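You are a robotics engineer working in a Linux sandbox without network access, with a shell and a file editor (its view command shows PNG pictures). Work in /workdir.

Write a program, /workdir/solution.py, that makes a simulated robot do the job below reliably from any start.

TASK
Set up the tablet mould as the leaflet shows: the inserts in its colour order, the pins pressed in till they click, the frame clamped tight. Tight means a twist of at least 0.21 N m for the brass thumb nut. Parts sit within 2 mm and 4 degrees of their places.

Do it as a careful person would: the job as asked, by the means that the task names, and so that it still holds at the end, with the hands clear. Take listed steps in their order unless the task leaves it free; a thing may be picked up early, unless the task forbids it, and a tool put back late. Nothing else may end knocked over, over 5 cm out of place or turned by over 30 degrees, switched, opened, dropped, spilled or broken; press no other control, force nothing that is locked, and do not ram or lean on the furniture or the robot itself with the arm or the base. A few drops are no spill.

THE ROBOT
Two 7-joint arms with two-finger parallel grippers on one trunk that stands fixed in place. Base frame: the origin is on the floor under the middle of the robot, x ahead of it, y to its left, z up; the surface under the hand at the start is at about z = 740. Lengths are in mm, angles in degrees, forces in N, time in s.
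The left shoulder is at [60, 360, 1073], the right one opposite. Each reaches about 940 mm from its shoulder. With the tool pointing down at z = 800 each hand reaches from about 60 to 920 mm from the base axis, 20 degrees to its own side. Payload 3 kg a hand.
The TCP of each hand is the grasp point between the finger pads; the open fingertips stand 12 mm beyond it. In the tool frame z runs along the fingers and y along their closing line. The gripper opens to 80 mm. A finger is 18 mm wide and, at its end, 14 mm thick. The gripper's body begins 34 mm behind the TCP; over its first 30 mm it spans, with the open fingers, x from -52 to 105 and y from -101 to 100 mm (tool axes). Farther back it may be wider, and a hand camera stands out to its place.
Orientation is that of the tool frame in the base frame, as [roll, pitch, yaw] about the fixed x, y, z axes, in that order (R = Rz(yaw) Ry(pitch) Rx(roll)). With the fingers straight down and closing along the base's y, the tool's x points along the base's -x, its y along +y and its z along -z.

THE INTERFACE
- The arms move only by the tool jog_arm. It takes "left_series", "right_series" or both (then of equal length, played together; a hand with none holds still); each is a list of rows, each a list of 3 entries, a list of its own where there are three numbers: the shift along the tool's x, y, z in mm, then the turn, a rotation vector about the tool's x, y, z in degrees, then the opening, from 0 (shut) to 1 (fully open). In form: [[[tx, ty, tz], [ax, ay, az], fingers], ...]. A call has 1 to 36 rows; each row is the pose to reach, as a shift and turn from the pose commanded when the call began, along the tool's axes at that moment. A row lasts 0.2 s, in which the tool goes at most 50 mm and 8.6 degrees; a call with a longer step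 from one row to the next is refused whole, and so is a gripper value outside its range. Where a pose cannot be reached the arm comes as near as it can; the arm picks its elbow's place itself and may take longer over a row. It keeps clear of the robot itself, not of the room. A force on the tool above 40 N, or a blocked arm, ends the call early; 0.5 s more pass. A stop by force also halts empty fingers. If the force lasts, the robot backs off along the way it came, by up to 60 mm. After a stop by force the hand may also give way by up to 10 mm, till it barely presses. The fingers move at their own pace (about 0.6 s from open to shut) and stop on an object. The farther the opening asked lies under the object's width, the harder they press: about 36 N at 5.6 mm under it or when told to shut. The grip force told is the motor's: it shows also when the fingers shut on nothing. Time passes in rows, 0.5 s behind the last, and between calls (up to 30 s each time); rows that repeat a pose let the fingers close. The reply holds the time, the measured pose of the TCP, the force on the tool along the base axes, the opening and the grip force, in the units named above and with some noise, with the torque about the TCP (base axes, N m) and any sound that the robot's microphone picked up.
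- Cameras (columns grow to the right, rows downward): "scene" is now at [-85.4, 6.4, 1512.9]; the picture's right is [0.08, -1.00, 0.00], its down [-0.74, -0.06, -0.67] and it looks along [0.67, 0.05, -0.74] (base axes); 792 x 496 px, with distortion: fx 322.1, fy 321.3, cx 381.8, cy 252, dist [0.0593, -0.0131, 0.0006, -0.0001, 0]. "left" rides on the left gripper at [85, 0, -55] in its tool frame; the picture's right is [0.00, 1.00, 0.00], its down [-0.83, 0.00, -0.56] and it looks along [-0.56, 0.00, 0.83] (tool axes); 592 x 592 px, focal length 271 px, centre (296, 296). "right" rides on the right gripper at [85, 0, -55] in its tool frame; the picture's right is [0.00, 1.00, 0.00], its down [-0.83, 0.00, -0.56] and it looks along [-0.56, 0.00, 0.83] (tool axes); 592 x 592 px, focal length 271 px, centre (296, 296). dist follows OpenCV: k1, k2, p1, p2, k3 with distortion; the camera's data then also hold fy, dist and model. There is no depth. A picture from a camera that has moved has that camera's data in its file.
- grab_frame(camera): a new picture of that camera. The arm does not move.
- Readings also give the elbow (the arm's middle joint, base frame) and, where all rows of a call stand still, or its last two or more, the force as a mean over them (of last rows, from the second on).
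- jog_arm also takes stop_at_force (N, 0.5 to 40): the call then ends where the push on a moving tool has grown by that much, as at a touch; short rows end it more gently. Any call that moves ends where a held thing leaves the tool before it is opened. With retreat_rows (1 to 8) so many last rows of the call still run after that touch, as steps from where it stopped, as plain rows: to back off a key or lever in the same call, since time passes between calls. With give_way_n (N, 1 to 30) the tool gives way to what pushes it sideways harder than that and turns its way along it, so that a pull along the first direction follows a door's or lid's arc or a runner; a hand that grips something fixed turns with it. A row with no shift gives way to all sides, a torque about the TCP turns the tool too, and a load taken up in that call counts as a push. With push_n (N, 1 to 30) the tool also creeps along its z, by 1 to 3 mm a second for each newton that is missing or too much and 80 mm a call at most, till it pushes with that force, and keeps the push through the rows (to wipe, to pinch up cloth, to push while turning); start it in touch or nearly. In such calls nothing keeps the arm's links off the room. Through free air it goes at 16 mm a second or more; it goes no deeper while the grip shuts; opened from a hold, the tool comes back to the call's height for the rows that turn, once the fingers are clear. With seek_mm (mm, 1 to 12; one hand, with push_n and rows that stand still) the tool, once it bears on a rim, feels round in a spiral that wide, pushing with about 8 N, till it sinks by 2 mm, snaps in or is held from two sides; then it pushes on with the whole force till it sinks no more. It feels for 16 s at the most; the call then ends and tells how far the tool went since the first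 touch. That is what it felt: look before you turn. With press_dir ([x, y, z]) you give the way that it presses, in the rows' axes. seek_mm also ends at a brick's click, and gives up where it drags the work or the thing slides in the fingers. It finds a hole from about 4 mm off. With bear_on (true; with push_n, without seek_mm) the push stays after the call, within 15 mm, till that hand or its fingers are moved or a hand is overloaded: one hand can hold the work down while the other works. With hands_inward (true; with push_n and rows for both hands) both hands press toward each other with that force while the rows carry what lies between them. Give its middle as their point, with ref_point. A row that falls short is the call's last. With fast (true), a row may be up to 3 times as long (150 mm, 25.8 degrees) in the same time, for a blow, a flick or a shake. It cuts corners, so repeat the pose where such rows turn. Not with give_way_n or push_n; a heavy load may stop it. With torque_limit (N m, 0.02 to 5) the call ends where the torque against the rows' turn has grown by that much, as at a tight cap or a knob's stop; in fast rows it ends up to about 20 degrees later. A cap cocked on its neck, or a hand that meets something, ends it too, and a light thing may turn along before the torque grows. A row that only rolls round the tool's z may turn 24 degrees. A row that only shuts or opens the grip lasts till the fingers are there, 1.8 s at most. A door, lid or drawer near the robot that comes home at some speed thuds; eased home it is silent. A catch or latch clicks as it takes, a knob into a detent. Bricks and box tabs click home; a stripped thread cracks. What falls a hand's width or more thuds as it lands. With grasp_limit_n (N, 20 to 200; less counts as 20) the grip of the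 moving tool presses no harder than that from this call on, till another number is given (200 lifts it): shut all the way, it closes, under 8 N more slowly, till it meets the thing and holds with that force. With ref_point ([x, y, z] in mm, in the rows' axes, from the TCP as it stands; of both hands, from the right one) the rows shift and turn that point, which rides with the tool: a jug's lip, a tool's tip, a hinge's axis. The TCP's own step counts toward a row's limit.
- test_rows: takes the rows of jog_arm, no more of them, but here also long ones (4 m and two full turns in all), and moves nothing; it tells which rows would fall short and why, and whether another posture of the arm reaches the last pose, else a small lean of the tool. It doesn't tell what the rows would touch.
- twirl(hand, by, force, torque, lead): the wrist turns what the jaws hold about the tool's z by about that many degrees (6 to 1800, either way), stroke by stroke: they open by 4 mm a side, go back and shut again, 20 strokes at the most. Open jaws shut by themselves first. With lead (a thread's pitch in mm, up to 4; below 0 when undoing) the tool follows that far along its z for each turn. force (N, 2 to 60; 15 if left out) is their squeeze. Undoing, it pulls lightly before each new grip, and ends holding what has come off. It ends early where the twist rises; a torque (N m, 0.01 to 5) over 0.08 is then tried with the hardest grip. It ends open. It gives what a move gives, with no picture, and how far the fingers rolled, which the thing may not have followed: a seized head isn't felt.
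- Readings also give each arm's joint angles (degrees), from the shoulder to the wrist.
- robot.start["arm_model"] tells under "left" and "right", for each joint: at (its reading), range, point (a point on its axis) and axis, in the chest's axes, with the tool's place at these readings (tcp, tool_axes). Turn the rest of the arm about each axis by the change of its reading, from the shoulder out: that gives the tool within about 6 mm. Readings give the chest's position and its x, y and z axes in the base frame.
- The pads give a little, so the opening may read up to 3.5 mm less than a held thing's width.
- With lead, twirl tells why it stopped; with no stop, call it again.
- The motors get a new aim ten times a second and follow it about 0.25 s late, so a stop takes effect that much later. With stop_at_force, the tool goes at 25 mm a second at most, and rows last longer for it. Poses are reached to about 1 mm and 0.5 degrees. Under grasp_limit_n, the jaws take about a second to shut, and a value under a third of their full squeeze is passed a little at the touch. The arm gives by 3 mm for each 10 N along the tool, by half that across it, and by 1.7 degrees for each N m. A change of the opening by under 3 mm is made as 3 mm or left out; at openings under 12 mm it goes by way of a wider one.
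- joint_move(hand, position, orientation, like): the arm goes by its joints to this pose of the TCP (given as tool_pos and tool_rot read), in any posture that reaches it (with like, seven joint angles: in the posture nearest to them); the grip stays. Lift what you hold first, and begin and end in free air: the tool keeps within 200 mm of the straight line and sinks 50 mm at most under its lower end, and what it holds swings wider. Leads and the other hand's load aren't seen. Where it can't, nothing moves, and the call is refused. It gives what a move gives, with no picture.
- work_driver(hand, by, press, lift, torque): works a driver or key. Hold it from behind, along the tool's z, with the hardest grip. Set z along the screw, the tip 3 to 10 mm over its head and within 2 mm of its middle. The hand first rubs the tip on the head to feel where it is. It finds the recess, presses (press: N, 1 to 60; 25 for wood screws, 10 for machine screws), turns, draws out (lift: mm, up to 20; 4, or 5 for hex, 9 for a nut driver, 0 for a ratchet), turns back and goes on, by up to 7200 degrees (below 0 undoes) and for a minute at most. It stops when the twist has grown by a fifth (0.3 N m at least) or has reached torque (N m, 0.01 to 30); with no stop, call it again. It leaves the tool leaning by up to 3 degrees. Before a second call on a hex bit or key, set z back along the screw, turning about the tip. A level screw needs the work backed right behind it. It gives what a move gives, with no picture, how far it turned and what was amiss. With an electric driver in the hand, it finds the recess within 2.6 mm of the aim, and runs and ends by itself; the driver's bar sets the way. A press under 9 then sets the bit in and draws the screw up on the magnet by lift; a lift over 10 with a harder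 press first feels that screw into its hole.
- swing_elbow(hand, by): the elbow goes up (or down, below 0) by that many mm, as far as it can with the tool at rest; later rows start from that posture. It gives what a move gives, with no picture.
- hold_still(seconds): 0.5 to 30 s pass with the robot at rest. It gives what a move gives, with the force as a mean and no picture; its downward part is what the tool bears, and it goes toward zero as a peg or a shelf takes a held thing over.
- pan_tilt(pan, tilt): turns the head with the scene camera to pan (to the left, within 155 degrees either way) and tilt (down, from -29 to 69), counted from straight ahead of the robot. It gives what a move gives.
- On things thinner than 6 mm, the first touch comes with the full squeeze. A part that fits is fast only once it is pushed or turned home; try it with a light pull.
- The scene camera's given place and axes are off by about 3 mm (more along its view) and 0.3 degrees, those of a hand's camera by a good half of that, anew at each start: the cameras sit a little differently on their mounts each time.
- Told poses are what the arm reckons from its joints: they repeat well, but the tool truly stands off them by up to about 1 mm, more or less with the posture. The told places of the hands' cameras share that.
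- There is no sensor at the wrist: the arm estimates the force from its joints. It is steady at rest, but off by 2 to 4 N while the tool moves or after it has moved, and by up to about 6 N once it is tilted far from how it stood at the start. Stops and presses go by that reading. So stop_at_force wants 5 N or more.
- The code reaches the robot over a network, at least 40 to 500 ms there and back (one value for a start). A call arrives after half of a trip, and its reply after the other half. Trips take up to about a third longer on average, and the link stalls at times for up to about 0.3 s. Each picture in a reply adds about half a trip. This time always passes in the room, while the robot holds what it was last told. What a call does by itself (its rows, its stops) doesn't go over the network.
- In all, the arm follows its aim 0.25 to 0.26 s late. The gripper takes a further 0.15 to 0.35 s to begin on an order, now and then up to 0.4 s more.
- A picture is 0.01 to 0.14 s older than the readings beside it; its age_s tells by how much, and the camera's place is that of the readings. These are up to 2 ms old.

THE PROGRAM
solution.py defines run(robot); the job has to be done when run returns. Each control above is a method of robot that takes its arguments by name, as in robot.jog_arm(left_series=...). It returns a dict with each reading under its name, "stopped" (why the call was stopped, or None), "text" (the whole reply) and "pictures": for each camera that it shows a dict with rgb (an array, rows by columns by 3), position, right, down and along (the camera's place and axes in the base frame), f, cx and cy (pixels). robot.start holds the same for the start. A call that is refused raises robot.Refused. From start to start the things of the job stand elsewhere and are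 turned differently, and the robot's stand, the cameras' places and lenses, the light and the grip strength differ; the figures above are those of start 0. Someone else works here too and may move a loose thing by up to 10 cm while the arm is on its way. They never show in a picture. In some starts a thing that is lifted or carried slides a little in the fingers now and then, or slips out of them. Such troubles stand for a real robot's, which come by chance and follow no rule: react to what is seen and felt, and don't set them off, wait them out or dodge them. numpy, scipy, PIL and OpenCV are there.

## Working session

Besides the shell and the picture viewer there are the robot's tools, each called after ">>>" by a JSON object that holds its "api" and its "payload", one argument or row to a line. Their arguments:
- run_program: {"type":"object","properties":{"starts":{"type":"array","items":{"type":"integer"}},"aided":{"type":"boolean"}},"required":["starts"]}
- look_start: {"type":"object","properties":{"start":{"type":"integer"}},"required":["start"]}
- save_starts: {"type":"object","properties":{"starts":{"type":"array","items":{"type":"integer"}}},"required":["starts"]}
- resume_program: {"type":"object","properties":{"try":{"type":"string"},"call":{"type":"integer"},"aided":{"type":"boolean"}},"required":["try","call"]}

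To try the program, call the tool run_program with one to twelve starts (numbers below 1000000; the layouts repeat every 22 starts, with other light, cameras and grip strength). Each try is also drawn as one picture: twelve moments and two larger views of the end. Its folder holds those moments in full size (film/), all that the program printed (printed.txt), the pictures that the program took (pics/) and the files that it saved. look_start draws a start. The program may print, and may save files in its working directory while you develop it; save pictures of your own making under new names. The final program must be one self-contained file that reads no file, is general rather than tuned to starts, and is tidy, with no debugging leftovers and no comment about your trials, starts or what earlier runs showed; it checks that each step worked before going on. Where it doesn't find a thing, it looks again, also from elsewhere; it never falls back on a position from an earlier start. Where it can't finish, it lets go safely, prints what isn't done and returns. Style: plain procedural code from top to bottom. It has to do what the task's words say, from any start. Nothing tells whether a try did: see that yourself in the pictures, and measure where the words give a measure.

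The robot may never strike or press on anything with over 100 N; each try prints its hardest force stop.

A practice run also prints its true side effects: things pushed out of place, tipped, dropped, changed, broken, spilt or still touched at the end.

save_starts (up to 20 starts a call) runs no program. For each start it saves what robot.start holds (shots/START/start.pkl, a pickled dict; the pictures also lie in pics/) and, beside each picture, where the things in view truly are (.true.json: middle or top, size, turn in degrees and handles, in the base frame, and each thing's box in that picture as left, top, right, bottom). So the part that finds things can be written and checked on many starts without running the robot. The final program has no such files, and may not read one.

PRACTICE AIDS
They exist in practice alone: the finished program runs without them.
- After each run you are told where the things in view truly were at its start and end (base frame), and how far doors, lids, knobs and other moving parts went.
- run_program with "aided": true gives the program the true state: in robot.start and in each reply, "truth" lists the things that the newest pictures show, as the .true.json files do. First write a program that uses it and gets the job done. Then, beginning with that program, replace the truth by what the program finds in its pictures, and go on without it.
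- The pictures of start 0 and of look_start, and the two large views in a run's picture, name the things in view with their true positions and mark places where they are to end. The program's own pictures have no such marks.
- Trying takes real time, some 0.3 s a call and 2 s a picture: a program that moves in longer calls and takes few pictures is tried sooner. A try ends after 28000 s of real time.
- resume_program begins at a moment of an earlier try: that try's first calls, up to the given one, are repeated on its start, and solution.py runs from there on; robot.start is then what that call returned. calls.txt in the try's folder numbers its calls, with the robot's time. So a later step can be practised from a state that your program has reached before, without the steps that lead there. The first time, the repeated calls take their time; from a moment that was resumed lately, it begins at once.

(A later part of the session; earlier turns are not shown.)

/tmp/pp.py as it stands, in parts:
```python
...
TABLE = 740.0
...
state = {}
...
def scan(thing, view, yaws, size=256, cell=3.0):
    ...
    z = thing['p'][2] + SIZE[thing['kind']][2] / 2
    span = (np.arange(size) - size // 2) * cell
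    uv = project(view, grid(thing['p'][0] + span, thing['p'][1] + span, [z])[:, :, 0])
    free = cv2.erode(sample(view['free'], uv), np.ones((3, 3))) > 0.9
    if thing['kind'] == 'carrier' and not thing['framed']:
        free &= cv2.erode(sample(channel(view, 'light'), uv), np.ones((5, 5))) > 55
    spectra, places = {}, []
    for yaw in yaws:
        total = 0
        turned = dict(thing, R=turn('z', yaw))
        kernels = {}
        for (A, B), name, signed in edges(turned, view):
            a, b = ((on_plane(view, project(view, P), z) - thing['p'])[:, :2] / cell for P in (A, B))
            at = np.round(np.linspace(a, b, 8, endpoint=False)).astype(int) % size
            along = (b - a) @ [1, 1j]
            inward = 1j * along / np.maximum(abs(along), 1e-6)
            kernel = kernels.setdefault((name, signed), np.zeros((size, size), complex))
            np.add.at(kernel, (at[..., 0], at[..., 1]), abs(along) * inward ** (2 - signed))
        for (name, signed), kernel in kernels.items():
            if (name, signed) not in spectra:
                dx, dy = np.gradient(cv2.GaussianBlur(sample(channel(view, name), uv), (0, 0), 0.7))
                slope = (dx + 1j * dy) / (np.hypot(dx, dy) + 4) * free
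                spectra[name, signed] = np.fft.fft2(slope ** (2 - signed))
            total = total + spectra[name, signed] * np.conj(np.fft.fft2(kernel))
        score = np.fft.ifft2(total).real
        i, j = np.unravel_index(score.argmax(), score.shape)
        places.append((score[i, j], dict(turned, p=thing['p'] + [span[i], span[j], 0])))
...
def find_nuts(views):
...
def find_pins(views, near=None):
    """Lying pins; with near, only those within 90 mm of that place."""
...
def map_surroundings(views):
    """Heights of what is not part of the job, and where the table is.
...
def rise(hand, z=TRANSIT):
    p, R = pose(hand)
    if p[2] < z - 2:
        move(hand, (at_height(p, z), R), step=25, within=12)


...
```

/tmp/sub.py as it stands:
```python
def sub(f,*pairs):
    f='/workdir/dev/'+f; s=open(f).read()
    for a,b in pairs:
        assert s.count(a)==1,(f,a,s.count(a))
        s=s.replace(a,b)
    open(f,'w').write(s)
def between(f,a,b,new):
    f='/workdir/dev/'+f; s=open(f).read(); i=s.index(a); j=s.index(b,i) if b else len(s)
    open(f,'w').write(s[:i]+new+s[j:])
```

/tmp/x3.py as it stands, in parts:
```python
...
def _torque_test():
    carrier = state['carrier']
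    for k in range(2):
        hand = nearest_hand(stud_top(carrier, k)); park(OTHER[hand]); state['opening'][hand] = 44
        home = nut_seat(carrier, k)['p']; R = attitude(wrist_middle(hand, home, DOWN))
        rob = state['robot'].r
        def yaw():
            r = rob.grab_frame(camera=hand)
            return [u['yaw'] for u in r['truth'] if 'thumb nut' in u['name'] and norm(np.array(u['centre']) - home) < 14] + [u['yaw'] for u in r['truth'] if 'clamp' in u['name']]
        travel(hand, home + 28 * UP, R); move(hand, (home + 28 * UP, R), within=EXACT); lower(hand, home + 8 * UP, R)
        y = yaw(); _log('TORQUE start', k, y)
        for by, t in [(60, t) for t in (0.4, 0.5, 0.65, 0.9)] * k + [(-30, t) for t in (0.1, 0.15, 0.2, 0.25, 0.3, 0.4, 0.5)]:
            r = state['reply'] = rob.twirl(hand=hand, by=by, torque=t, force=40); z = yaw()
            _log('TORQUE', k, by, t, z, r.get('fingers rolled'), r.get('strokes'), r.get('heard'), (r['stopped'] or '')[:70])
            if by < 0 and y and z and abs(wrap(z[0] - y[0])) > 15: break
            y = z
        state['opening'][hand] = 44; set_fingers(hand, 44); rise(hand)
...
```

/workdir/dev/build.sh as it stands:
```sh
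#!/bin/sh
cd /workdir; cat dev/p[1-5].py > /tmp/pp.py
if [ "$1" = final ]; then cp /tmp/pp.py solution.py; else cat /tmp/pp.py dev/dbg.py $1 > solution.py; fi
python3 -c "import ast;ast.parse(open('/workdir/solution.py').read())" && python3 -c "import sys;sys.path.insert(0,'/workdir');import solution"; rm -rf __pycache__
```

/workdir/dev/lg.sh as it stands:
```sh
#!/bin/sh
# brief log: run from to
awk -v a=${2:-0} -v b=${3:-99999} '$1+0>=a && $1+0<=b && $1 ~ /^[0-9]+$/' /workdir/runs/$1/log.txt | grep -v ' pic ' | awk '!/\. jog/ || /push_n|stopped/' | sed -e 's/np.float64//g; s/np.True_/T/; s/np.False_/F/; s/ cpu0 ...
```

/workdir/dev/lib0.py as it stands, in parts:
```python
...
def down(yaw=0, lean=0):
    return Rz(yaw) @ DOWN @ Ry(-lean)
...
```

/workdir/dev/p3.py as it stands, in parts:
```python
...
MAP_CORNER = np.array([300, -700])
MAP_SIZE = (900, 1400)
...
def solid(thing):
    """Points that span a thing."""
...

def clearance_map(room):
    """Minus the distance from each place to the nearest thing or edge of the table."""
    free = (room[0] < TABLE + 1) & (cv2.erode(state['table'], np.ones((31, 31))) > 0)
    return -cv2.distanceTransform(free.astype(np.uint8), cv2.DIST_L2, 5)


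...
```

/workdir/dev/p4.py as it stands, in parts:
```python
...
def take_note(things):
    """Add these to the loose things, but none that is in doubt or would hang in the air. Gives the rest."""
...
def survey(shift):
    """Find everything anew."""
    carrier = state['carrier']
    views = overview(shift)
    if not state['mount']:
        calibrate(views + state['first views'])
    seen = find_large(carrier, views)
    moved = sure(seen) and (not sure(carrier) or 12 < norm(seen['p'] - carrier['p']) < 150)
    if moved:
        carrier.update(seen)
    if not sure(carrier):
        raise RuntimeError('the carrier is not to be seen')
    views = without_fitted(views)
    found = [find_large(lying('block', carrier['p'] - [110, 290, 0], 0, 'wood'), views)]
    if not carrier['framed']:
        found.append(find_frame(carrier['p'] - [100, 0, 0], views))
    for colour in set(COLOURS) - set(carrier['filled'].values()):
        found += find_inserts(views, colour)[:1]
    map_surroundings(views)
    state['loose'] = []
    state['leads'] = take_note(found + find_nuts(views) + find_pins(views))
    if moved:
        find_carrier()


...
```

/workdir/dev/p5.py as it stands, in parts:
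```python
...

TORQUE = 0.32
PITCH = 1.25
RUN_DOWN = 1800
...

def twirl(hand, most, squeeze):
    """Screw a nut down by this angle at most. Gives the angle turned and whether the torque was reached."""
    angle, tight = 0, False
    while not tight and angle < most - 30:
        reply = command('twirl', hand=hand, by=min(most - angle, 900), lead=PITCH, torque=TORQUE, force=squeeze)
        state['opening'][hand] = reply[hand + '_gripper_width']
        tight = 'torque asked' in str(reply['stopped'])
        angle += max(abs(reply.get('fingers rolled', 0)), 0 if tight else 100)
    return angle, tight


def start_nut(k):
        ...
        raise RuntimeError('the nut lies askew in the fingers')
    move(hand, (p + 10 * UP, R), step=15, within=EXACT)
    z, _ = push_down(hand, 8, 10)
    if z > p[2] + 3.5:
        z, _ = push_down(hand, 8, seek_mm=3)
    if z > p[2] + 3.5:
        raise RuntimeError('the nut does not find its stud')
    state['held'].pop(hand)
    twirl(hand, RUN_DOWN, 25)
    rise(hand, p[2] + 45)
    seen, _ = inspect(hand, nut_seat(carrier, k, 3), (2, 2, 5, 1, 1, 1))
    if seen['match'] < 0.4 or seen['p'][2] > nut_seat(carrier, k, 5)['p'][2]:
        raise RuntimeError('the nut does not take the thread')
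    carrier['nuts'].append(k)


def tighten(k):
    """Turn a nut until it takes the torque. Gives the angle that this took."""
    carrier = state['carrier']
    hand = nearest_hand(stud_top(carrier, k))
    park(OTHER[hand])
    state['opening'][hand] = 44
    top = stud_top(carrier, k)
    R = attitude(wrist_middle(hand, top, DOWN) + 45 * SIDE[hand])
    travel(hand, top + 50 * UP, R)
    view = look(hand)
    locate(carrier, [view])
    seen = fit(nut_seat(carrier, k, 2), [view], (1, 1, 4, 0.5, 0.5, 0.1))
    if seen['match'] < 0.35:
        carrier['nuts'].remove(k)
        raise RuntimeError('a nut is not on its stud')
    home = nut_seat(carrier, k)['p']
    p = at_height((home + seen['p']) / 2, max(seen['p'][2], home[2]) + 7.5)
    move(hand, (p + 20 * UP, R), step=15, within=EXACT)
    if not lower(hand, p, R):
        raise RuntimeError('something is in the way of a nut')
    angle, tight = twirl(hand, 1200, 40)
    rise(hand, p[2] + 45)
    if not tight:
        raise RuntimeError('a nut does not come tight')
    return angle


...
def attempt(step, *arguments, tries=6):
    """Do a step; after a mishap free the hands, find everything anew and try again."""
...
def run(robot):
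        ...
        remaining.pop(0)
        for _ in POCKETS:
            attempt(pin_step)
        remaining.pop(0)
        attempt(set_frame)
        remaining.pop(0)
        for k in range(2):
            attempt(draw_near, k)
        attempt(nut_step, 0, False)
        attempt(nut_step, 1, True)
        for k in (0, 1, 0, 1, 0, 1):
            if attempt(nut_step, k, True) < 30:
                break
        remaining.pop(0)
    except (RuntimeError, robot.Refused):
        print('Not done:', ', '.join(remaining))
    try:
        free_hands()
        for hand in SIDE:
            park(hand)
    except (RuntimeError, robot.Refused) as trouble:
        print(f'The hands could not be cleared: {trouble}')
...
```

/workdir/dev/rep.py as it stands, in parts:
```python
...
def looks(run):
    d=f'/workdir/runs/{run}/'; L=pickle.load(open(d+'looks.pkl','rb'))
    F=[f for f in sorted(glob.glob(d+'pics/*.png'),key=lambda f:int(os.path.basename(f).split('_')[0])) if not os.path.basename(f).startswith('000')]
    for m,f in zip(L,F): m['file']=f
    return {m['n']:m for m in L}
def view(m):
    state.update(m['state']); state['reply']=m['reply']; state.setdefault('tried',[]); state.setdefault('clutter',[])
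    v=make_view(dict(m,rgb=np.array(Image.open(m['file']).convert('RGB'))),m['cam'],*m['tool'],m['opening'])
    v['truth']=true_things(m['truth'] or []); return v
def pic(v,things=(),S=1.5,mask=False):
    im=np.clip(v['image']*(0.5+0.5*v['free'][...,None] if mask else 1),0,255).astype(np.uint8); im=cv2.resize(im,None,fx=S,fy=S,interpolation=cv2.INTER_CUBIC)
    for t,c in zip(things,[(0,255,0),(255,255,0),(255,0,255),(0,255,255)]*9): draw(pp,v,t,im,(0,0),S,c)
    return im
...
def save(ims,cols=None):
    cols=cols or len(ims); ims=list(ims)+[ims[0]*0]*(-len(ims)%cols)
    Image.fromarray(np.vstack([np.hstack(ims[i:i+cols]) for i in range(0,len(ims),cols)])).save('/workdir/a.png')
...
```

```bash
cd /workdir; for s in 5 18; do echo == $s; W=190 dev/lg.sh 022_start$s | grep -B5 -A1 -E '!! (take|set_|lay|hand|line|start)' | head -40; done; for s in 4 5 9 18; do echo == $s; grep -c lay_down runs/022_start$s/log.txt;  grep -h -E "twi" runs/022_start$s/log.txt | sed -E "s/.*twi (.) .*'by': ([0-9.]+).*rolled': ([0-9.-]+).*/\1:\2:\3/" | tr '\n' ' '; done
```

```text
== 5
 25 39.7 = cavity_lead 0.61
 25 39.7 = hole_lead 0.80
 25 39.7 = close_look insert[714.9 368.3 749.3] h35 s0 m0.97 ERR[-1.1 0.3 0.3] dy0.4 tilt0
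 26 39.7 = choose left [714.9 368.3 760.3] cost 1.4 st [0. 0. 9.] op 68 tilt 0 yaw 35 direct
 26 39.7 take 
 28 43.3 !! take RuntimeError('the pink insert has moved')
 28 43.3 !! set_insert RuntimeError('the pink insert has moved')
 28 43.3 free_hands 
--
 406 610.8 = close_look frame[564.4 95.6 745. ] h0 s0 m0.82 ERR[-0.6 0.6 0. ] dy0.1 tilt0
 407 610.8 = choose left [564.4 95.6 753.5] cost 1.4 st (0, 0, 5) op 38 tilt 0 yaw 0 direct
 407 610.8 take 
 414 621.3 line_up 
 416 622.5 . jog l 7 [618. 96.5 820.1] y-0.1 t0.3 F [ 0.6 -1.4 -0.5] w 0.0  4 (left hand): the held thing left the tool
 416 622.5 !! line_up RuntimeError('the left hand was stopped:  4 (left hand): the held thing left the tool
 416 622.5 !! set_frame RuntimeError('the left hand was stopped:  4 (left hand): the held thing left the tool
 416 622.5 free_hands 
== 18
 400 588.6 draw_near (0,)
 400 588.6 close_look ('left', 'nut[ 536.8 -118.3 748.1] h23 s-0 m0.93 ERR[0.8 1.7 0.1] dy-55.3 tilt0')
 406 594.6 = close_look nut[ 536.1 -120.9 748. ] h4 s0 m0.89 ERR[ 0.1 -0.9 -0. ] dy-73.9 tilt0
 407 594.6 = choose left [ 536.1 -120.9 756. ] cost 0.1 st [0. 0. 8.] op 44 tilt 0 yaw -86 direct
 407 594.6 take 
 409 597.4 !! take RuntimeError('the brass nut has moved')
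 409 597.4 !! start_nut RuntimeError('the brass nut has moved')
 409 597.4 free_hands 
== 4
2
l:900:900.0 l:900.0:900.0 r:900:900.0 r:900.0:900.0 r:900:443.0 l:900:362.0 r:900:1.0  501 1071.1  TORQUE 0 -30 0.1 [107.0, -87.0] -1.0 2 None the twist at the wrist rose to the torque asked for  507 1102.9  TORQUE 1 -30 0.1 [-86.0, -87.0] 0.0 2 None the twist at the wrist rose to the torque asked for  507 1102.9  TORQUE 1 -30 0.15 [-86.0, -87.0] 0.0 2 None the twist at the wrist rose to the torque asked for  507 1102.9  TORQUE 1 -30 0.2 [-86.0, -87.0] 0.0 2 None the twist at the wrist rose to the torque asked for  507 1102.9  TORQUE 1 -30 0.25 [-86.0, -87.0] 0.0 2 None the twist at the wrist rose to the torque asked for  507 1102.9  TORQUE 1 -30 0.3 [-86.0, -87.0] -1.0 2 None the twist at the wrist rose to the torque asked for  507 1102.9  TORQUE 1 -30 0.4 [-86.0, -87.0] -1.0 2 None the twist at the wrist rose to the torque asked for == 5
4
l:900:900.0 l:900.0:900.0 r:900:900.0 r:900.0:900.0 r:900:427.0 l:900:432.0 r:900:1.0  595 1207.7  TORQUE 0 -30 0.1 [-15.0, -90.0] -2.0 2 None the twist at the wrist rose to the torque asked for  595 1207.7  TORQUE 0 -30 0.15 [-15.0, -90.0] -2.0 2 None the twist at the wrist rose to the torque asked for  595 1207.7  TORQUE 0 -30 0.2 [-8.0, -90.0] -2.0 2 None the twist at the wrist rose to the torque asked for  601 1262.7  TORQUE 1 -30 0.1 [61.0, -90.0] 0.0 2 None the twist at the wrist rose to the torque asked for  601 1262.7  TORQUE 1 -30 0.15 [61.0, -90.0] 0.0 2 None the twist at the wrist rose to the torque asked for  601 1262.7  TORQUE 1 -30 0.2 [62.0, -90.0] -1.0 2 None the twist at the wrist rose to the torque asked for  601 1262.7  TORQUE 1 -30 0.25 [62.0, -90.0] 0.0 2 None the twist at the wrist rose to the torque asked for == 9
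2
l:900:900.0 l:900.0:900.0 r:900:900.0 r:900.0:900.0 r:900:473.0 l:900:368.0 r:900:146.0 l:900:21.0  505 1116.4  TORQUE 0 -30 0.1 [81.0, -96.0] 0.0 2 None the twist at the wrist rose to the torque asked for  505 1116.4  TORQUE 0 -30 0.15 [88.0, -96.0] 0.0 2 None the twist at the wrist rose to the torque asked for  513 1162.8  TORQUE 1 -30 0.1 [110.0, -96.0] 0.0 2 None the twist at the wrist rose to the torque asked for  513 1162.8  TORQUE 1 -30 0.15 [110.0, -96.0] -2.0 2 None the twist at the wrist rose to the torque asked for  513 1162.8  TORQUE 1 -30 0.2 [110.0, -96.0] -1.0 2 None the twist at the wrist rose to the torque asked for  513 1162.8  TORQUE 1 -30 0.3 [111.0, -96.0] -1.0 2 None the twist at the wrist rose to the torque asked for == 18
2
l:900:900.0 l:900.0:900.0 r:900:900.0 r:900.0:900.0 r:900:396.0 l:900:368.0 r:900:21.0  530 1109.3  TORQUE 0 -30 0.1 [-109.0, -89.0] -1.0 2 None the twist at the wrist rose to the torque asked for  536 1149.3  TORQUE 1 60 0.4 [-3.0, -89.0] 1.0 2 None the twist at the wrist rose to the torque asked for  536 1149.3  TORQUE 1 -30 0.1 [-4.0, -90.0] 0.0 2 None the twist at the wrist rose to the torque asked for  536 1149.3  TORQUE 1 -30 0.15 [-4.0, -90.0] -1.0 2 None the twist at the wrist rose to the torque asked for  536 1149.3  TORQUE 1 -30 0.2 [-4.0, -90.0] -1.0 2 None the twist at the wrist rose to the torque asked for  536 1149.3  TORQUE 1 -30 0.25 [-4.0, -90.0] -7.0 2 None the twist at the wrist rose to the torque asked for  536 1149.3  TORQUE 1 -30 0.3 [-4.0, -90.0] 0.0 2 None the twist at the wrist rose to the torque asked for  536 1149.3  TORQUE 1 -30 0.4 [-3.0, -90.0] -1.0 2 None the twist at the wrist rose to the torque asked for 
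```

```bash
cd /workdir; python3 - <<'E'
exec(open('/tmp/sub.py').read())
sub('p5.py',("TORQUE = 0.32\n","TORQUES = (0.32, 0.26)\n"),
("def twirl(hand, most, squeeze):","def twirl(hand, most, squeeze, torque):"),
("torque=TORQUE, force","torque=torque, force"),
("twirl(hand, RUN_DOWN, 25)","twirl(hand, RUN_DOWN, 25, TORQUES[0])"),
("""    angle, tight = twirl(hand, 1200, 40)
    rise(hand, p[2] + 45)
    if not tight:
        raise RuntimeError('a nut does not come tight')
    return angle
""","""    total = 0
    for torque in TORQUES:
        angle, tight = twirl(hand, 900, 40, torque)
        total += angle
        if tight:
            break
    rise(hand, p[2] + 45)
    if not tight:
        raise RuntimeError('a nut does not come tight')
    return total
"""))
s=open('/tmp/x3.py').read().replace("for k in range(2):","for k in (1, 0):").replace("[(60, t) for t in (0.4, 0.5, 0.65, 0.9)] * k + [(-30, t) for t in (0.1, 0.15, 0.2, 0.25, 0.3, 0.4, 0.5)]","[(-30, t) for t in (0.1, 0.15, 0.2, 0.25, 0.4)]")
open('/tmp/x3.py','w').write(s)
E
dev/build.sh /tmp/x3.py
```

```text
(no output)
```

>>> {"api": "run_program", "payload": {
  "starts": [37,38,42,43],
  "aided": true
}}

```text
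start 37: the program ran to its end; ended at 1471 s after 645 calls; force stops 0; side effects: none; picture: runs/023_start37/film.png
truly, at the start (base frame, mm): aluminium mould carrier middle [788.0, 33.0, 767.0], turned 93.0 degrees; arched mould insert middle [803.0, 292.0, 749.0], turned 76.0 degrees; pointed mould insert middle [630.0, 498.0, 749.0], turned 167.0 degrees; oval mould insert middle [666.0, 325.0, 749.0], turned -48.0 degrees; oblong mould insert middle [799.0, 407.0, 749.0], turned -61.0 degrees; clamp frame middle [639.0, 78.0, 745.0], turned -91.0 degrees; core pin middle [720.0, -177.0, 746.0], turned -114.0 degrees; core pin middle [684.0, -39.0, 754.0], turned 17.0 degrees; core pin middle [698.0, 120.0, 746.0], turned 21.0 degrees; core pin middle [552.0, -70.0, 746.0], turned 128.0 degrees; brass thumb nut middle [690.0, -230.0, 748.0], turned -1.0 degrees; brass thumb nut middle [852.0, -178.0, 748.0], turned 27.0 degrees; pin block middle [620.0, -185.0, 750.0], turned -90.0 degrees; wax macaron middle [630.0, -345.0, 750.0], turned -90.0 degrees; wax heart middle [731.0, -350.0, 749.0], turned -78.0 degrees; pink gift box inner wall middle [700.0, -424.0, 741.0], turned to 0.0 degrees (shut 90.0, open 0.0)
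truly, at the end (base frame, mm): aluminium mould carrier middle [788.0, 34.0, 767.0], turned 93.0 degrees; arched mould insert middle [794.0, -68.0, 763.0], turned 93.0 degrees; pointed mould insert middle [790.0, 0.0, 763.0], turned 93.0 degrees; oval mould insert middle [786.0, 68.0, 763.0], turned 93.0 degrees; oblong mould insert middle [782.0, 136.0, 763.0], turned 93.0 degrees; clamp frame middle [787.0, 34.0, 777.0], turned -87.0 degrees; core pin middle [768.0, 67.0, 773.0], turned -54.0 degrees; core pin middle [772.0, -1.0, 772.0], turned -60.0 degrees; core pin middle [776.0, -69.0, 772.0], turned -59.0 degrees; core pin middle [764.0, 135.0, 772.0], turned -44.0 degrees; brass thumb nut middle [797.0, -117.0, 790.0], turned -112.0 degrees; brass thumb nut middle [779.0, 185.0, 790.0], turned 17.0 degrees; pink gift box right front ear middle [604.0, -468.0, 741.0], turned to -0.0 degrees (shut 90.0, open 0.0); pink gift box right side middle [604.0, -548.0, 741.0], turned to 0.0 degrees (shut 90.0, open 0.0); pink gift box right back ear middle [604.0, -626.0, 741.0], turned to 0.0 degrees (shut 90.0, open 0.0); wax macaron middle [630.0, -345.0, 750.0], turned -90.0 degrees
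truly, parts that move: pink gift box inner wall turns from 90 (shut) to 0 (open) degrees: 0 at the start, 0 to 0 on the way, 0 at the end; pink gift box right front ear turns from 90 (shut) to 0 (open) degrees: -0 at the start, -0 to -0 on the way, -0 at the end; pink gift box right side turns from 90 (shut) to 0 (open) degrees: 0 at the start, 0 to 0 on the way, 0 at the end; pink gift box right back ear turns from 90 (shut) to 0 (open) degrees: 0 at the start, 0 to 0 on the way, 0 at the end
Trouble: the fingers missed the green insert
Trouble: the fingers missed the red pin
Trouble: the right hand was stopped: stopped in row 2 (right hand): the held thing left the tool; the commanded pose is now the measured one
The mould is set up: pink, blue, green, purple
t 1471.0 calls 627 pics 127

start 38: the program ran to its end; ended at 1355 s after 571 calls; force stops 0; side effects: none; picture: runs/023_start38/film.png
truly, at the start (base frame, mm): aluminium mould carrier middle [640.0, 45.0, 767.0], turned -90.0 degrees; arched mould insert middle [775.0, 358.0, 749.0], turned -61.0 degrees; pointed mould insert middle [576.0, 360.0, 749.0], turned -97.0 degrees; oval mould insert middle [504.0, 274.0, 749.0], turned -62.0 degrees; oblong mould insert middle [604.0, 506.0, 749.0], turned -71.0 degrees; clamp frame middle [515.0, 49.0, 745.0], turned -88.0 degrees; core pin middle [592.0, -260.0, 746.0], turned -24.0 degrees; core pin middle [533.0, 94.0, 751.0], turned 77.0 degrees; core pin middle [466.0, 38.0, 753.0], turned -138.0 degrees; core pin middle [460.0, -155.0, 746.0], turned -105.0 degrees; brass thumb nut middle [738.0, 95.0, 748.0], turned 46.0 degrees; brass thumb nut middle [471.0, -362.0, 748.0], turned -26.0 degrees; pin block middle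 [520.0, -235.0, 750.0], turned -90.0 degrees; wax macaron middle [530.0, -395.0, 750.0], turned -90.0 degrees; wax heart middle [631.0, -400.0, 749.0], turned -78.0 degrees; pink gift box inner wall middle [600.0, -474.0, 741.0], turned to 0.0 degrees (shut 90.0, open 0.0)
truly, at the end (base frame, mm): aluminium mould carrier middle [638.0, 47.0, 767.0], turned -90.0 degrees; arched mould insert middle [639.0, 149.0, 763.0], turned -91.0 degrees; pointed mould insert middle [638.0, 81.0, 763.0], turned -91.0 degrees; oval mould insert middle [638.0, 13.0, 763.0], turned -90.0 degrees; oblong mould insert middle [637.0, -55.0, 763.0], turned -90.0 degrees; clamp frame middle [637.0, 47.0, 777.0], turned -90.0 degrees; core pin middle [656.0, 13.0, 772.0], turned -30.0 degrees; core pin middle [655.0, -55.0, 772.0], turned 54.0 degrees; core pin middle [656.0, 81.0, 772.0], turned -74.0 degrees; core pin middle [656.0, 149.0, 772.0], turned -51.0 degrees; brass thumb nut middle [637.0, -104.0, 790.0], turned -129.0 degrees; brass thumb nut middle [638.0, 198.0, 790.0], turned 35.0 degrees; pink gift box right front ear middle [504.0, -518.0, 741.0], turned to -0.0 degrees (shut 90.0, open 0.0); pink gift box right side middle [504.0, -598.0, 741.0], turned to 0.0 degrees (shut 90.0, open 0.0); wax macaron middle [530.0, -395.0, 750.0], turned -90.0 degrees; pink gift box wall top middle [600.0, -497.0, 741.0], turned to -0.0 degrees (shut 90.0, open 0.0)
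truly, parts that move: pink gift box inner wall turns from 90 (shut) to 0 (open) degrees: 0 at the start, 0 to 0 on the way, 0 at the end; pink gift box right front ear turns from 90 (shut) to 0 (open) degrees: -0 at the start, -0 to -0 on the way, -0 at the end; pink gift box right side turns from 90 (shut) to 0 (open) degrees: 0 at the start, 0 to 0 on the way, 0 at the end; pink gift box wall top turns from 90 (shut) to 0 (open) degrees: -0 at the start, -0 to -0 on the way, -0 at the end
Trouble: the right hand was stopped: stopped in row 5 (right hand): the held thing left the tool; the commanded pose is now the measured one
The mould is set up: pink, blue, green, purple
t 1354.4 calls 555 pics 109

start 42: the program ran to its end; ended at 1292 s after 535 calls; force stops 0; side effects: none; picture: runs/023_start42/film.png
truly, at the start (base frame, mm): aluminium mould carrier middle [736.0, 137.0, 767.0], turned -93.0 degrees; arched mould insert middle [730.0, 350.0, 749.0], turned -91.0 degrees; pointed mould insert middle [835.0, 401.0, 749.0], turned 24.0 degrees; oval mould insert middle [593.0, 317.0, 749.0], turned 108.0 degrees; oblong mould insert middle [680.0, 440.0, 749.0], turned -123.0 degrees; clamp frame middle [610.0, 98.0, 745.0], turned -90.0 degrees; core pin middle [568.0, -78.0, 750.0], turned -165.0 degrees; core pin middle [674.0, -235.0, 746.0], turned 178.0 degrees; core pin middle [704.0, -88.0, 746.0], turned -138.0 degrees; core pin middle [748.0, -187.0, 746.0], turned -130.0 degrees; brass thumb nut middle [731.0, -244.0, 748.0], turned 72.0 degrees; brass thumb nut middle [570.0, -379.0, 748.0], turned 2.0 degrees; pin block middle [620.0, -185.0, 750.0], turned -90.0 degrees; wax macaron middle [630.0, -345.0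, 750.0], turned -90.0 degrees; wax heart middle [731.0, -350.0, 749.0], turned -78.0 degrees; pink gift box inner wall middle [700.0, -424.0, 741.0], turned to 0.0 degrees (shut 90.0, open 0.0)
truly, at the end (base frame, mm): aluminium mould carrier middle [734.0, 136.0, 767.0], turned -93.0 degrees; arched mould insert middle [739.0, 238.0, 763.0], turned -93.0 degrees; pointed mould insert middle [736.0, 170.0, 763.0], turned -93.0 degrees; oval mould insert middle [733.0, 103.0, 763.0], turned -93.0 degrees; oblong mould insert middle [730.0, 34.0, 763.0], turned -93.0 degrees; clamp frame middle [734.0, 137.0, 777.0], turned -93.0 degrees; core pin middle [754.0, 169.0, 772.0], turned -54.0 degrees; core pin middle [751.0, 101.0, 772.0], turned -74.0 degrees; core pin middle [748.0, 34.0, 773.0], turned -79.0 degrees; core pin middle [757.0, 237.0, 772.0], turned -44.0 degrees; brass thumb nut middle [742.0, 287.0, 790.0], turned 152.0 degrees; brass thumb nut middle [727.0, -15.0, 790.0], turned -65.0 degrees; pink gift box right front ear middle [604.0, -468.0, 741.0], turned to -0.0 degrees (shut 90.0, open 0.0); pink gift box right side middle [604.0, -548.0, 741.0], turned to 0.0 degrees (shut 90.0, open 0.0); pink gift box right back ear middle [604.0, -626.0, 741.0], turned to 0.0 degrees (shut 90.0, open 0.0); wax macaron middle [630.0, -345.0, 750.0], turned -90.0 degrees
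truly, parts that move: pink gift box inner wall turns from 90 (shut) to 0 (open) degrees: 0 at the start, 0 to 0 on the way, 0 at the end; pink gift box right front ear turns from 90 (shut) to 0 (open) degrees: -0 at the start, -0 to -0 on the way, -0 at the end; pink gift box right side turns from 90 (shut) to 0 (open) degrees: 0 at the start, 0 to 0 on the way, 0 at the end; pink gift box right back ear turns from 90 (shut) to 0 (open) degrees: 0 at the start, 0 to 0 on the way, 0 at the end; pink gift box wall top turns from 90 (shut) to 0 (open) degrees: -0 at the start, -0 to -0 on the way, -0 at the end
Trouble: the green insert has moved
The mould is set up: pink, blue, green, purple
t 1291.9 calls 521 pics 104

start 43: the program ran to its end; ended at 717 s after 430 calls; force stops 0; side effects: gang core1 on the floor; picture: runs/023_start43/film.png
truly, at the start (base frame, mm): aluminium mould carrier middle [735.0, 146.0, 767.0], turned -90.0 degrees; arched mould insert middle [735.0, 408.0, 749.0], turned -46.0 degrees; pointed mould insert middle [607.0, 504.0, 749.0], turned -83.0 degrees; oval mould insert middle [628.0, 358.0, 749.0], turned 89.0 degrees; oblong mould insert middle [886.0, 393.0, 749.0], turned 26.0 degrees; clamp frame middle [615.0, 145.0, 745.0], turned -90.0 degrees; core pin middle [607.0, 174.0, 746.0], turned 99.0 degrees; core pin middle [596.0, 119.0, 752.0], turned 23.0 degrees; core pin middle [704.0, -93.0, 746.0], turned 166.0 degrees; core pin middle [617.0, -9.0, 755.0], turned 173.0 degrees; brass thumb nut middle [767.0, -83.0, 748.0], turned 23.0 degrees; brass thumb nut middle [768.0, -194.0, 748.0], turned 106.0 degrees; pin block middle [620.0, -135.0, 750.0], turned -90.0 degrees; wax macaron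 middle [630.0, -295.0, 750.0], turned -90.0 degrees; wax heart middle [731.0, -300.0, 749.0], turned -78.0 degrees; pink gift box inner wall middle [700.0, -374.0, 741.0], turned to 0.0 degrees (shut 90.0, open 0.0)
truly, at the end (base frame, mm): aluminium mould carrier middle [735.0, 146.0, 767.0], turned -90.0 degrees; arched mould insert middle [735.0, 248.0, 763.0], turned -90.0 degrees; pointed mould insert middle [735.0, 180.0, 763.0], turned -90.0 degrees; oval mould insert middle [735.0, 113.0, 763.0], turned -90.0 degrees; oblong mould insert middle [735.0, 45.0, 763.0], turned -90.0 degrees; clamp frame middle [769.0, 441.0, 745.0], turned -180.0 degrees; core pin middle [753.0, 112.0, 772.0], turned 171.0 degrees; core pin middle [865.0, 236.0, 6.0], turned -50.0 degrees; core pin middle [753.0, 180.0, 772.0], turned -69.0 degrees; core pin middle [753.0, 248.0, 772.0], turned -36.0 degrees; brass thumb nut middle [767.0, -83.0, 748.0], turned 23.0 degrees; brass thumb nut middle [768.0, -194.0, 748.0], turned 106.0 degrees; pink gift box right side middle [604.0, -498.0, 741.0], turned to 0.0 degrees (shut 90.0, open 0.0); pink gift box right back ear middle [604.0, -576.0, 741.0], turned to 0.0 degrees (shut 90.0, open 0.0); pink gift box right front ear middle [604.0, -418.0, 741.0], turned to -0.0 degrees (shut 90.0, open 0.0); pink gift box right lid wing middle [614.0, -653.0, 741.0], turned to 0.0 degrees (shut 90.0, open 0.0)
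truly, parts that move: pink gift box inner wall turns from 90 (shut) to 0 (open) degrees: 0 at the start, 0 to 0 on the way, 0 at the end; pink gift box right front ear turns from 90 (shut) to 0 (open) degrees: -0 at the start, -0 to -0 on the way, -0 at the end; pink gift box right side turns from 90 (shut) to 0 (open) degrees: 0 at the start, 0 to 0 on the way, 0 at the end; pink gift box right back ear turns from 90 (shut) to 0 (open) degrees: 0 at the start, 0 to 0 on the way, 0 at the end; pink gift box right lid wing turns from 90 (shut) to 0 (open) degrees: 0 at the start, 0 to 0 on the way, 0 at the end
Trouble: the red pin is no longer where it was
Trouble: the red pin is not to be seen
Trouble: the red pin is not to be seen
Trouble: the red pin is not to be seen
Trouble: the red pin is not to be seen
Trouble: the red pin is not to be seen
Trouble: the red pin is not to be seen
Not done: the pins, the frame, the nuts
t 717.2 calls 430 pics 102
```

```bash
cd /workdir; for s in 37 38 42; do echo == $s; grep -h -E "TORQUE" runs/023_start$s/log.txt | cut -c13-170 | sed 's/the twist at the wrist rose to the torque asked for/ROSE/' | tr '\n' ';' | sed 's/TORQUE//g; s/None//g'; echo; done; W=170 dev/lg.sh 023_start43 140 330 | grep -v -E "locate|press_on|inspect|measure_hold|test_rows|push_n" | head -90
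```

```text
== 37
  start 1 [16.0, -87.0];  1 -30 0.1 [16.0, -87.0] -1.0 2  ROSE;  1 -30 0.15 [16.0, -87.0] 0.0 2  ROSE;  1 -30 0.2 [16.0, -87.0] 0.0 2  ROSE;  1 -30 0.25 [16.0, -87.0] -1.0 2  ROSE;  1 -30 0.4 [16.0, -87.0] -30.0 1  ;  start 0 [-143.0, -87.0];  0 -30 0.1 [-142.0, -87.0] -2.0 2  ROSE;  0 -30 0.15 [-141.0, -87.0] -1.0 2  ROSE;  0 -30 0.2 [-112.0, -87.0] -30.0 1  ;
== 38
  start 1 [-130.0, -90.0];  1 -30 0.1 [-130.0, -90.0] 0.0 2  ROSE;  1 -30 0.15 [-130.0, -90.0] -11.0 2  ROSE;  1 -30 0.2 [-130.0, -90.0] 0.0 2  ROSE;  1 -30 0.25 [-129.0, -90.0] 0.0 2  ROSE;  1 -30 0.4 [-129.0, -90.0] -30.0 1  ;  start 0 [-3.0, -90.0];  0 -30 0.1 [5.0, -90.0] 0.0 2  ROSE;  0 -30 0.15 [35.0, -90.0] -30.0 1  ;
== 42
  start 1 [-65.0, -93.0];  1 -30 0.1 [-65.0, -93.0] -2.0 2  ROSE;  1 -30 0.15 [-65.0, -93.0] -2.0 2  ROSE;  1 -30 0.2 [-65.0, -93.0] -2.0 2  ROSE;  1 -30 0.25 [-65.0, -93.0] -1.0 2  ROSE;  1 -30 0.4 [-65.0, -93.0] -1.0 2  ROSE;  start 0 [118.0, -93.0];  0 -30 0.1 [152.0, -93.0] -30.0 2  ;
 144 212.1 = cavity_lead 0.60
 144 212.1 = hole_lead 0.91
 144 212.1 = close_look insert[816.5 418.1 749.1] h120 s0 m0.93 ERR[0.5 0.1 0.1] dy0.5 tilt0
 145 212.1 = choose left [816.6 418. 761.1] cost 3.2 st [-0. 0. 9.] op 68 tilt 7 yaw -60 direct
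 145 212.1 take 
 154 225.8 line_up 
 158 232.7 = line_up [735. 45.3 774.8]
 174 258.4 = cavity_lead 0.56
 174 258.4 = hole_lead 0.68
 174 258.4 set_pin 
 174 258.4 close_look ('right', 'pin[615.2 -8.9 756.6] h89 s5 m0.93 ERR[-1.8 0.1 1.6] tilt90')
 181 270.1 = close_look pin[617.2 -8.6 755.4] h84 s4 m0.91 ERR[0.2 0.4 0.4] tilt90
 182 270.1 = choose right [617.9 -1.6 763. ] cost 1.4 st (7, 0, 0) op 25 tilt 0 yaw 84 direct
 182 270.1 take 
 191 284.0 hand_over 
 205 312.0 line_up 
 209 316.3 = line_up [751. 251.4 792.9]
 213 331.8 press_pin (0,)
 219 337.3 set_pin 
 219 337.3 close_look ('right', 'pin[705.2 -94.2 744.4] h-132 s-5 m0.79 ERR[ 1.2 -1.2 -1.6] tilt84')
 226 349.0 = close_look pin[705.1 -93.1 743.6] h-130 s-7 m0.85 ERR[ 1.1 -0.1 -2.4] tilt84
 227 349.0 = choose right [702.5 -96.2 753. ] cost 9.6 st (4, 0, 0) op 25 tilt 0 yaw 50 direct
 227 349.0 take 
 236 362.4 hand_over 
 249 386.2 line_up 
 253 390.1 = line_up [752.5 181. 795.7]
 258 401.0 press_pin (1,)
 264 406.5 set_pin 
 266 412.6 joints [43.9, -48.3, -71.1, 155.9, -54.9, 59.4, 17.1] [0.4, -20.4, -25.0, 160.3, -13.9, 38.9, -12.6]
 266 412.6 . joi l 0 [399.7 500.6 941.3] y-0.2 t0.3 F [0.5 0.2 0.4] w 80.0 {'hand': 'left', 'position': [399.4, 500.6, 941.4], 'orientation': [180, 0, 180], 'like': [0.4,
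 267 418.4 joints [-146.3, 33.7, 119.0, 157.7, -40.9, 48.3, 7.5] [6.3, -21.1, -31.3, 159.8, -17.0, 39.6, -10.1]
 267 418.4 . joi r 0 [ 400.9 -499.7 941.2] y0.1 t0.1 F [ 0.9 -2. -0.8] w 29.0 {'hand': 'right', 'position': [400.3, -500.3, 941.3], 'orientation': [180, 0, 180], 'like': 
 267 418.4 close_look ('left', 'pin[596.9 121.2 750.5] h-12 s-22 m0.88 ERR[ 0.9 2.2 -1.5] tilt69')
 273 432.1 = close_look pin[596.4 118.6 751.9] h-20 s-22 m0.80 ERR[ 0.4 -0.4 -0.1] tilt69
 274 432.1 = choose left [579.9 124.7 766.1] cost 28.5 st (-19, 0, 0) op 31 tilt 0 yaw -20 RELAY cpu3.2
 274 432.1 take 
 282 448.0 lay_down 
 288 459.6 close_look ('left', 'pin[ 530. -100. 747.2] h-90 s-1 m0.80 ERR[ -66. -219. -4.8] tilt69')
 294 467.2 = close_look None
 294 467.2 !! set_pin RuntimeError('the red pin is no longer where it was')
 294 467.2 free_hands 
 294 467.2 survey ((40, -50, 12),)
 302 479.7 = survey {'left': array([ 0.3, -2.1, 1.1]), 'right': array([ 1.6, 2.3, -1.5])}
 302 479.7 set_pin 
 302 479.7 close_look ('left', 'pin[608.4 174.9 747.2] h-164 s-5 m0.80 ERR[1.4 0.9 1.2] tilt84')
 309 498.4 = close_look pin[607.3 174.2 746.1] h-163 s-4 m0.72 ERR[0.3 0.2 0.1] tilt84
 309 498.4 = choose NONE cpu5.0
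 309 498.4 clear_around 
 309 498.4 close_look ('left', 'frame[615.2 145. 745. ] h-0 s0 m0.76 ERR[0.2 0. 0. ] dy-0.1 tilt0')
 315 511.0 = close_look frame[615.2 145.1 745. ] h-0 s0 m0.77 ERR[0.2 0.1 0. ] dy-0.1 tilt0
 316 511.0 = choose left [615.1 77.1 753.5] cost 42.7 st (0, -68, 5) op 38 tilt 0 yaw -0 RELAY
 316 511.0 take 
 324 524.5 lay_down 
 330 536.7 close_look ('right', 'pin[607.3 174.2 746.1] h-163 s-4 m0.72 ERR[0.3 0.2 0.1] tilt84')
```

```bash
cd /workdir; W=200 dev/lg.sh 023_start43 282 288; awk '$1>=283 && $1<=288' runs/023_start43/log.txt | cut -c1-140; cat > /tmp/v.py <<'E'
exec(open('/workdir/dev/rep.py').read())
L=looks('023_start43'); ns=[n for n in L if 288<n<=294]; vs=[view(L[n]) for n in ns]; 
ov=[view(L[n]) for n in list(L)[:4]]
state['carrier']=L[ns[0]]['state']['carrier']
for v in ov: pass
map_surroundings(ov); T=state['table']; H=state['surroundings']
im=np.zeros(T.shape+(3,),np.uint8); im[...,1]=T*160; im[...,0]=(H>741)*255; im=cv2.resize(im[::-1,::-1],(700,450))
cv2.circle(im,((1400-600)//2,(900-230)//2),4,(255,255,255),-1)
save([np.vstack([im,np.zeros((142,700,3),np.uint8)])[:, :700]]);
a=np.hstack([np.vstack([im,np.zeros((142,700,3),np.uint8)]),pic(vs[0],S=1)]); Image.fromarray(a).save('/workdir/a.png')
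E
python3 /tmp/v.py
```

```text
 282 448.0 lay_down 
 288 459.6 close_look ('left', 'pin[ 530. -100. 747.2] h-90 s-1 m0.80 ERR[ -66. -219. -4.8] tilt69')
 284  452.6      . jog l 14 [530.8 -77.8 781.1] y-89.9 t21.0 F [1.1 0.7 0.3] w 14.0    
 285  455.2      . jog l 9 [529.6 -78.8 756.8] y-89.9 t21.0 F [0.1 0.8 0.8] w 14.0 {'stop_at_force': 7}   
 286  456.5      . jog l 1 [529.4 -78.7 756.9] y-89.9 t21.0 F [-0.4  1.2  1. ] w 25.1    
 287  458.1      . jog l 4 [530.7 -67.9 793.3] y-89.8 t21.0 F [ 0.2  0.3 -0.3] w 25.0  {'heard': 'thud, thud, thud'}  
 288  459.6      . jog l 4 [530.6 -67.5 860.7] y-89.9 t21.0 F [0.6 0.8 0.2] w 25.0    
 288  459.6    close_look ('left', 'pin[ 530.  -100.   747.2] h-90 s-1 m0.80 ERR[ -66.  -219.    -4.8] tilt69')
```

View /workdir/a.png

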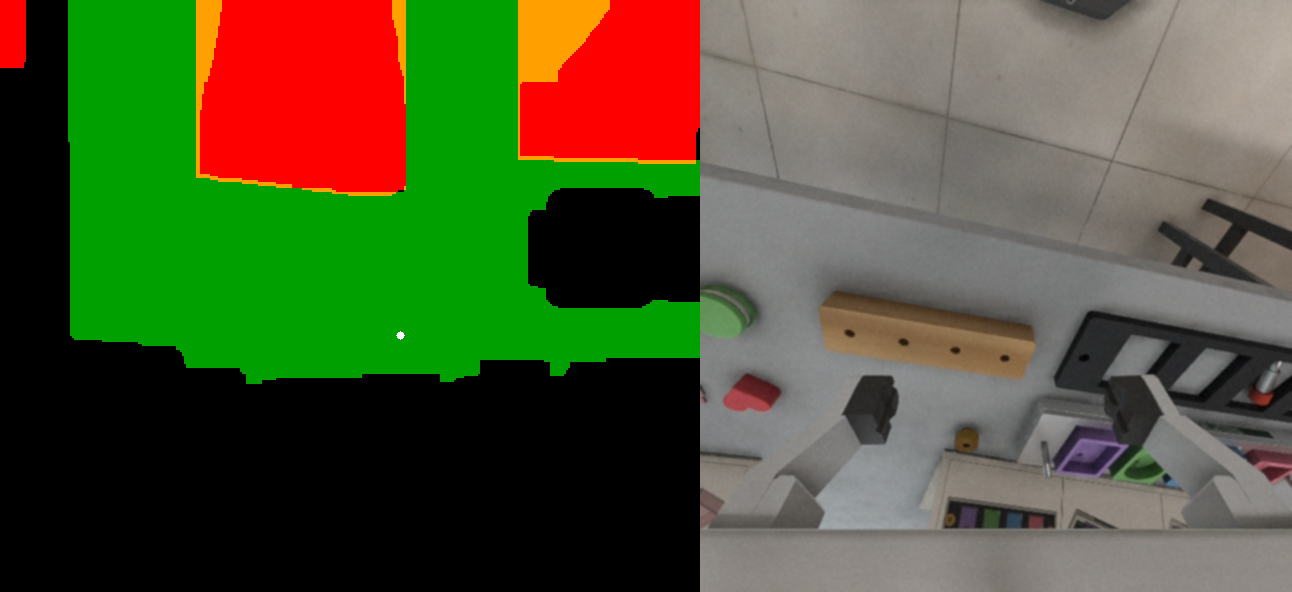

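```bash
cd /workdir; for s in 37 38; do echo == $s; W=170 dev/lg.sh 023_start$s | grep -v -E "lead|locate" | grep -B5 -A0 -E '!! (take|lay|hand|line|start)' | head -60; done; grep -B7 -m2 '!! take' runs/023_start37/log.txt | cut -c1-150
```

```text
== 37
 90 143.3 set_insert (2, 'green')
 90 143.3 close_look ('left', 'insert[667.9 326.6 749. ] h42 s-0 m0.92 ERR[1.9 1.6 0. ] dy0.1 tilt0')
 96 149.9 = close_look insert[666.6 325.5 749.1] h42 s-0 m0.96 ERR[0.6 0.5 0.1] dy-0.3 tilt0
 97 149.9 = choose left [666.6 325.5 761.1] cost 3.4 st [0. 0. 9.] op 68 tilt 7 yaw -138 direct
 97 149.9 take 
 104 162.4 !! take RuntimeError('the fingers missed the green insert')
--
 344 579.7 set_pin 
 344 579.7 close_look ('left', 'pin[697.9 122.3 747.3] h114 s-1 m0.85 ERR[-0.1 2.3 1.3] tilt84')
 351 595.1 = close_look pin[698.7 120.3 745. ] h113 s-6 m0.77 ERR[ 0.7 0.3 -1. ] tilt84
 352 595.1 = choose left [699.5 117.7 756. ] cost 57.5 st (-3, 0, 0) op 40 tilt 21 yaw -19 RELAY cpu4.1
 352 595.1 take 
 359 610.4 !! take RuntimeError('the fingers missed the red pin')
--
 449 757.4 close_look ('right', 'nut[ 690.2 -229.1 748. ] h17 s-0 m0.95 ERR[ 0.2 0.9 -0. ] dy-72.1 tilt0')
 455 765.6 = close_look nut[ 689.7 -230.1 748. ] h9 s0 m0.88 ERR[-0.3 -0.1 -0. ] dy-79.5 tilt0
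 456 765.6 = choose right [ 689.7 -230.1 756. ] cost 0.0 st [-0. 0. 8.] op 44 tilt 0 yaw 54 direct
 456 765.6 take 
 463 776.9 . jog r 2 [ 690. -230.2 784. ] y55.0 t0.2 F [ 1.3 1.6 -3.2] w 0.0  2 (right hand): the held thing left the tool
 463 776.9 !! take RuntimeError('the right hand was stopped:  2 (right hand): the held thing left the tool
 463 776.9 !! start_nut RuntimeError('the right hand was stopped:  2 (right hand): the held thing left the tool
== 38
 251 372.7 close_look ('right', 'pin[ 592.7 -258.8 744.5] h-80 s-11 m0.89 ERR[ 0.7 1.2 -1.5] tilt84')
 257 379.4 = close_look pin[ 592.3 -260.4 746.2] h-88 s-4 m0.84 ERR[ 0.3 -0.4 0.2] tilt84
 258 379.4 = choose right [ 592.5 -267.4 753. ] cost 2.9 st (7, 0, 0) op 25 tilt 0 yaw 92 direct
 258 379.4 take 
 264 389.9 . jog r 5 [ 593.1 -266.9 764.3] y92.5 t0.0 F [ 0. -0.2 -1.5] w 0.0  5 (right hand): the held thing left the tool
 264 389.9 !! take RuntimeError('the right hand was stopped:  5 (right hand): the held thing left the tool
  98  154.5      . jog l 16 [666.3 326.  816.5] y-138.5 t7.2 F [-0.1 -1.7  1.7] w 67.6    
  99  154.5      pic left
 100  156.3      . jog l 4 [665.  324.1 783.9] y-137.9 t7.3 F [ 0.1 -3.3  1.5] w 67.6    
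 101  157.5      . jog l 2 [666.3 325.5 782.8] y-138.5 t6.8 F [-0.8 -1.9  3.4] w 67.6    
 102  158.6      . jog l 2 [665.3 325.2 782.9] y-138.5 t7.3 F [-1.5 -2.   3.2] w 67.6    
 103  160.9      . jog l 8 [665.2 325.4 760.9] y-138.0 t6.9 F [-0.8 -1.8  1.4] w 67.6 {'stop_at_force': 10}   
 104  162.4      . jog l 1 [665.2 325.5 761. ] y-138.0 t6.9 F [-0.7 -1.8  1.4] w 0.0    
 104  162.4      !! take RuntimeError('the fingers missed the green insert')
--
 353  602.5      . jog l 8 [698.8 117.9 810.5] y-18.5 t20.6 F [-2.1  0.4  1.5] w 39.5    
 354  602.5      pic left
 355  604.4      . jog l 4 [701.5 117.5 777.7] y-19.5 t21.4 F [-1.2  0.8  2.4] w 39.5    
 356  605.5      . jog l 2 [700.  119.2 777.8] y-19.5 t20.8 F [-0.1  1.7  0.5] w 39.5    
 357  606.6      . jog l 2 [700.  118.  777.8] y-19.5 t20.8 F [0.6 1.1 1.6] w 39.5    
 358  608.9      . jog l 8 [700.4 117.6 756.2] y-19.5 t20.8 F [-0.8  0.7  0.9] w 39.5 {'stop_at_force': 10}   
 359  610.4      . jog l 1 [700.5 117.9 756.8] y-19.5 t20.9 F [0.5 1.4 3.2] w 13.5    
 359  610.4      !! take RuntimeError('the fingers missed the red pin')
```

```bash
cd /workdir; python3 - <<'E'
exec(open('/tmp/sub.py').read())
sub('p4.py',("""    state['leads'] = take_note(found + find_nuts(views) + find_pins(views))
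""","""    state['leads'] = take_note(found + find_nuts(views) + find_pins(views))
    if 'span' not in state:
        state['span'] = span_of([carrier] + state['loose'])
"""))
sub('p3.py',("""def clearance_map(room):
    \"\"\"Minus the distance from each place to the nearest thing or edge of the table.\"\"\"
    free = (room[0] < TABLE + 1) & (cv2.erode(state['table'], np.ones((31, 31))) > 0)
""","""def span_of(things):
    \"\"\"The part of the map beside and behind these things: there is table, not floor of the same grey.\"\"\"
    corners = np.vstack([solid(thing) for thing in things])[:, :2] - MAP_CORNER
    (front, right), left = np.maximum(corners.min(0), 0).astype(int), int(corners[:, 1].max())
    span = np.zeros(MAP_SIZE, bool)
    span[front:, right:left] = True
    return span


def clearance_map(room):
    \"\"\"Minus the distance from each place to the nearest thing or edge of the table.\"\"\"
    free = (room[0] < TABLE + 1) & state['span'] & (cv2.erode(state['table'], np.ones((31, 31))) > 0)
"""))
sub('p5.py',("""    \"\"\"Set a nut on its stud and run it most of the way down.\"\"\"""","""    \"\"\"Set a nut on its stud and run it down until it just bears on the frame.\"\"\""""),
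("""    twirl(hand, RUN_DOWN, 25, TORQUES[0])
""","""    twirl(hand, RUN_DOWN, 25, TORQUES[0])
    twirl(hand, 720, 12, 0.06)
"""),
("""        attempt(nut_step, 0, False)
        attempt(nut_step, 1, True)
        for k in (0, 1, 0, 1, 0, 1):
            if attempt(nut_step, k, True) < 30:
                break
""","""        for k in range(2):
            attempt(nut_step, k, False)
        for n in range(8):
            if attempt(nut_step, n % 2, True) < 30 and n > 1:
                break
"""))
E
cat >> dev/rep.py <<'E'
state['span']=np.ones(MAP_SIZE,bool)
E
python3 - <<'E'
import re
s=open('/workdir/all.txt').read()
print(s[:1500])
E
```

```text
--- 0 [553.2, 297.5, 1036.4] [602.3, -136.0, 995.1] [4.6, 48.0]
   aluminium moul 674 8 767 | -90 0 
   arched mould i 687 247 749 | 22 0 
   brass thumb nu 755 -269 748 | 48 0 
   brass thumb nu 780 -98 748 | 117 0 
   clamp frame    565 -5 745 | -90 0 
   core pin       488 34 746 | 17 84 
   core pin       509 -49 751 | -161 98 
   core pin       685 -368 746 | -90 84 
   core pin       836 -213 746 | 60 84 
   oblong mould i 740 347 749 | -116 0 
   oval mould ins 593 233 749 | -86 0 
   pin block      570 -285 750 | -90 0 
   pointed mould  536 347 749 | 179 0 
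   tablet mould l 929 45 873 | -84 0 
   wax heart      681 -450 749 | -78 0 
   wax macaron    580 -445 750 | -90 0 
--- 1 [506.7, 181.5, 1086.6] [513.9, -252.9, 1002.9] [10.0, 49.4]
   aluminium moul 589 56 767 | -91 0 
   arched mould i 499 313 749 | 178 0 
   brass thumb nu 560 -201 748 | 19 0 
   brass thumb nu 693 -266 748 | -74 0 
   clamp frame    462 54 745 | -91 0 
   core pin       473 -142 746 | -90 84 
   core pin       572 -276 746 | -126 84 
   core pin       677 -98 746 | 92 84 
   core pin       695 -171 746 | -91 84 
   oblong mould i 693 334 749 | -178 0 
   oval mould ins 577 357 749 | 165 0 
   pin block      470 -235 750 | -90 0 
  ?? {'name': 'pink gift box inner wall', 'centre': [550.0, -474.0, 741.0], 'handles': [[550.0, -463.0, 741.0]], 'moves': 'turns', 'axis': [1.0, 0.0, 0.0], 'pivot': [550.0, -494.0, 741.0], 'now': 0.0, 'shut_open': [90.0, 0.0], 'box': [67, 163, 146, 283]}
   pointed m
```

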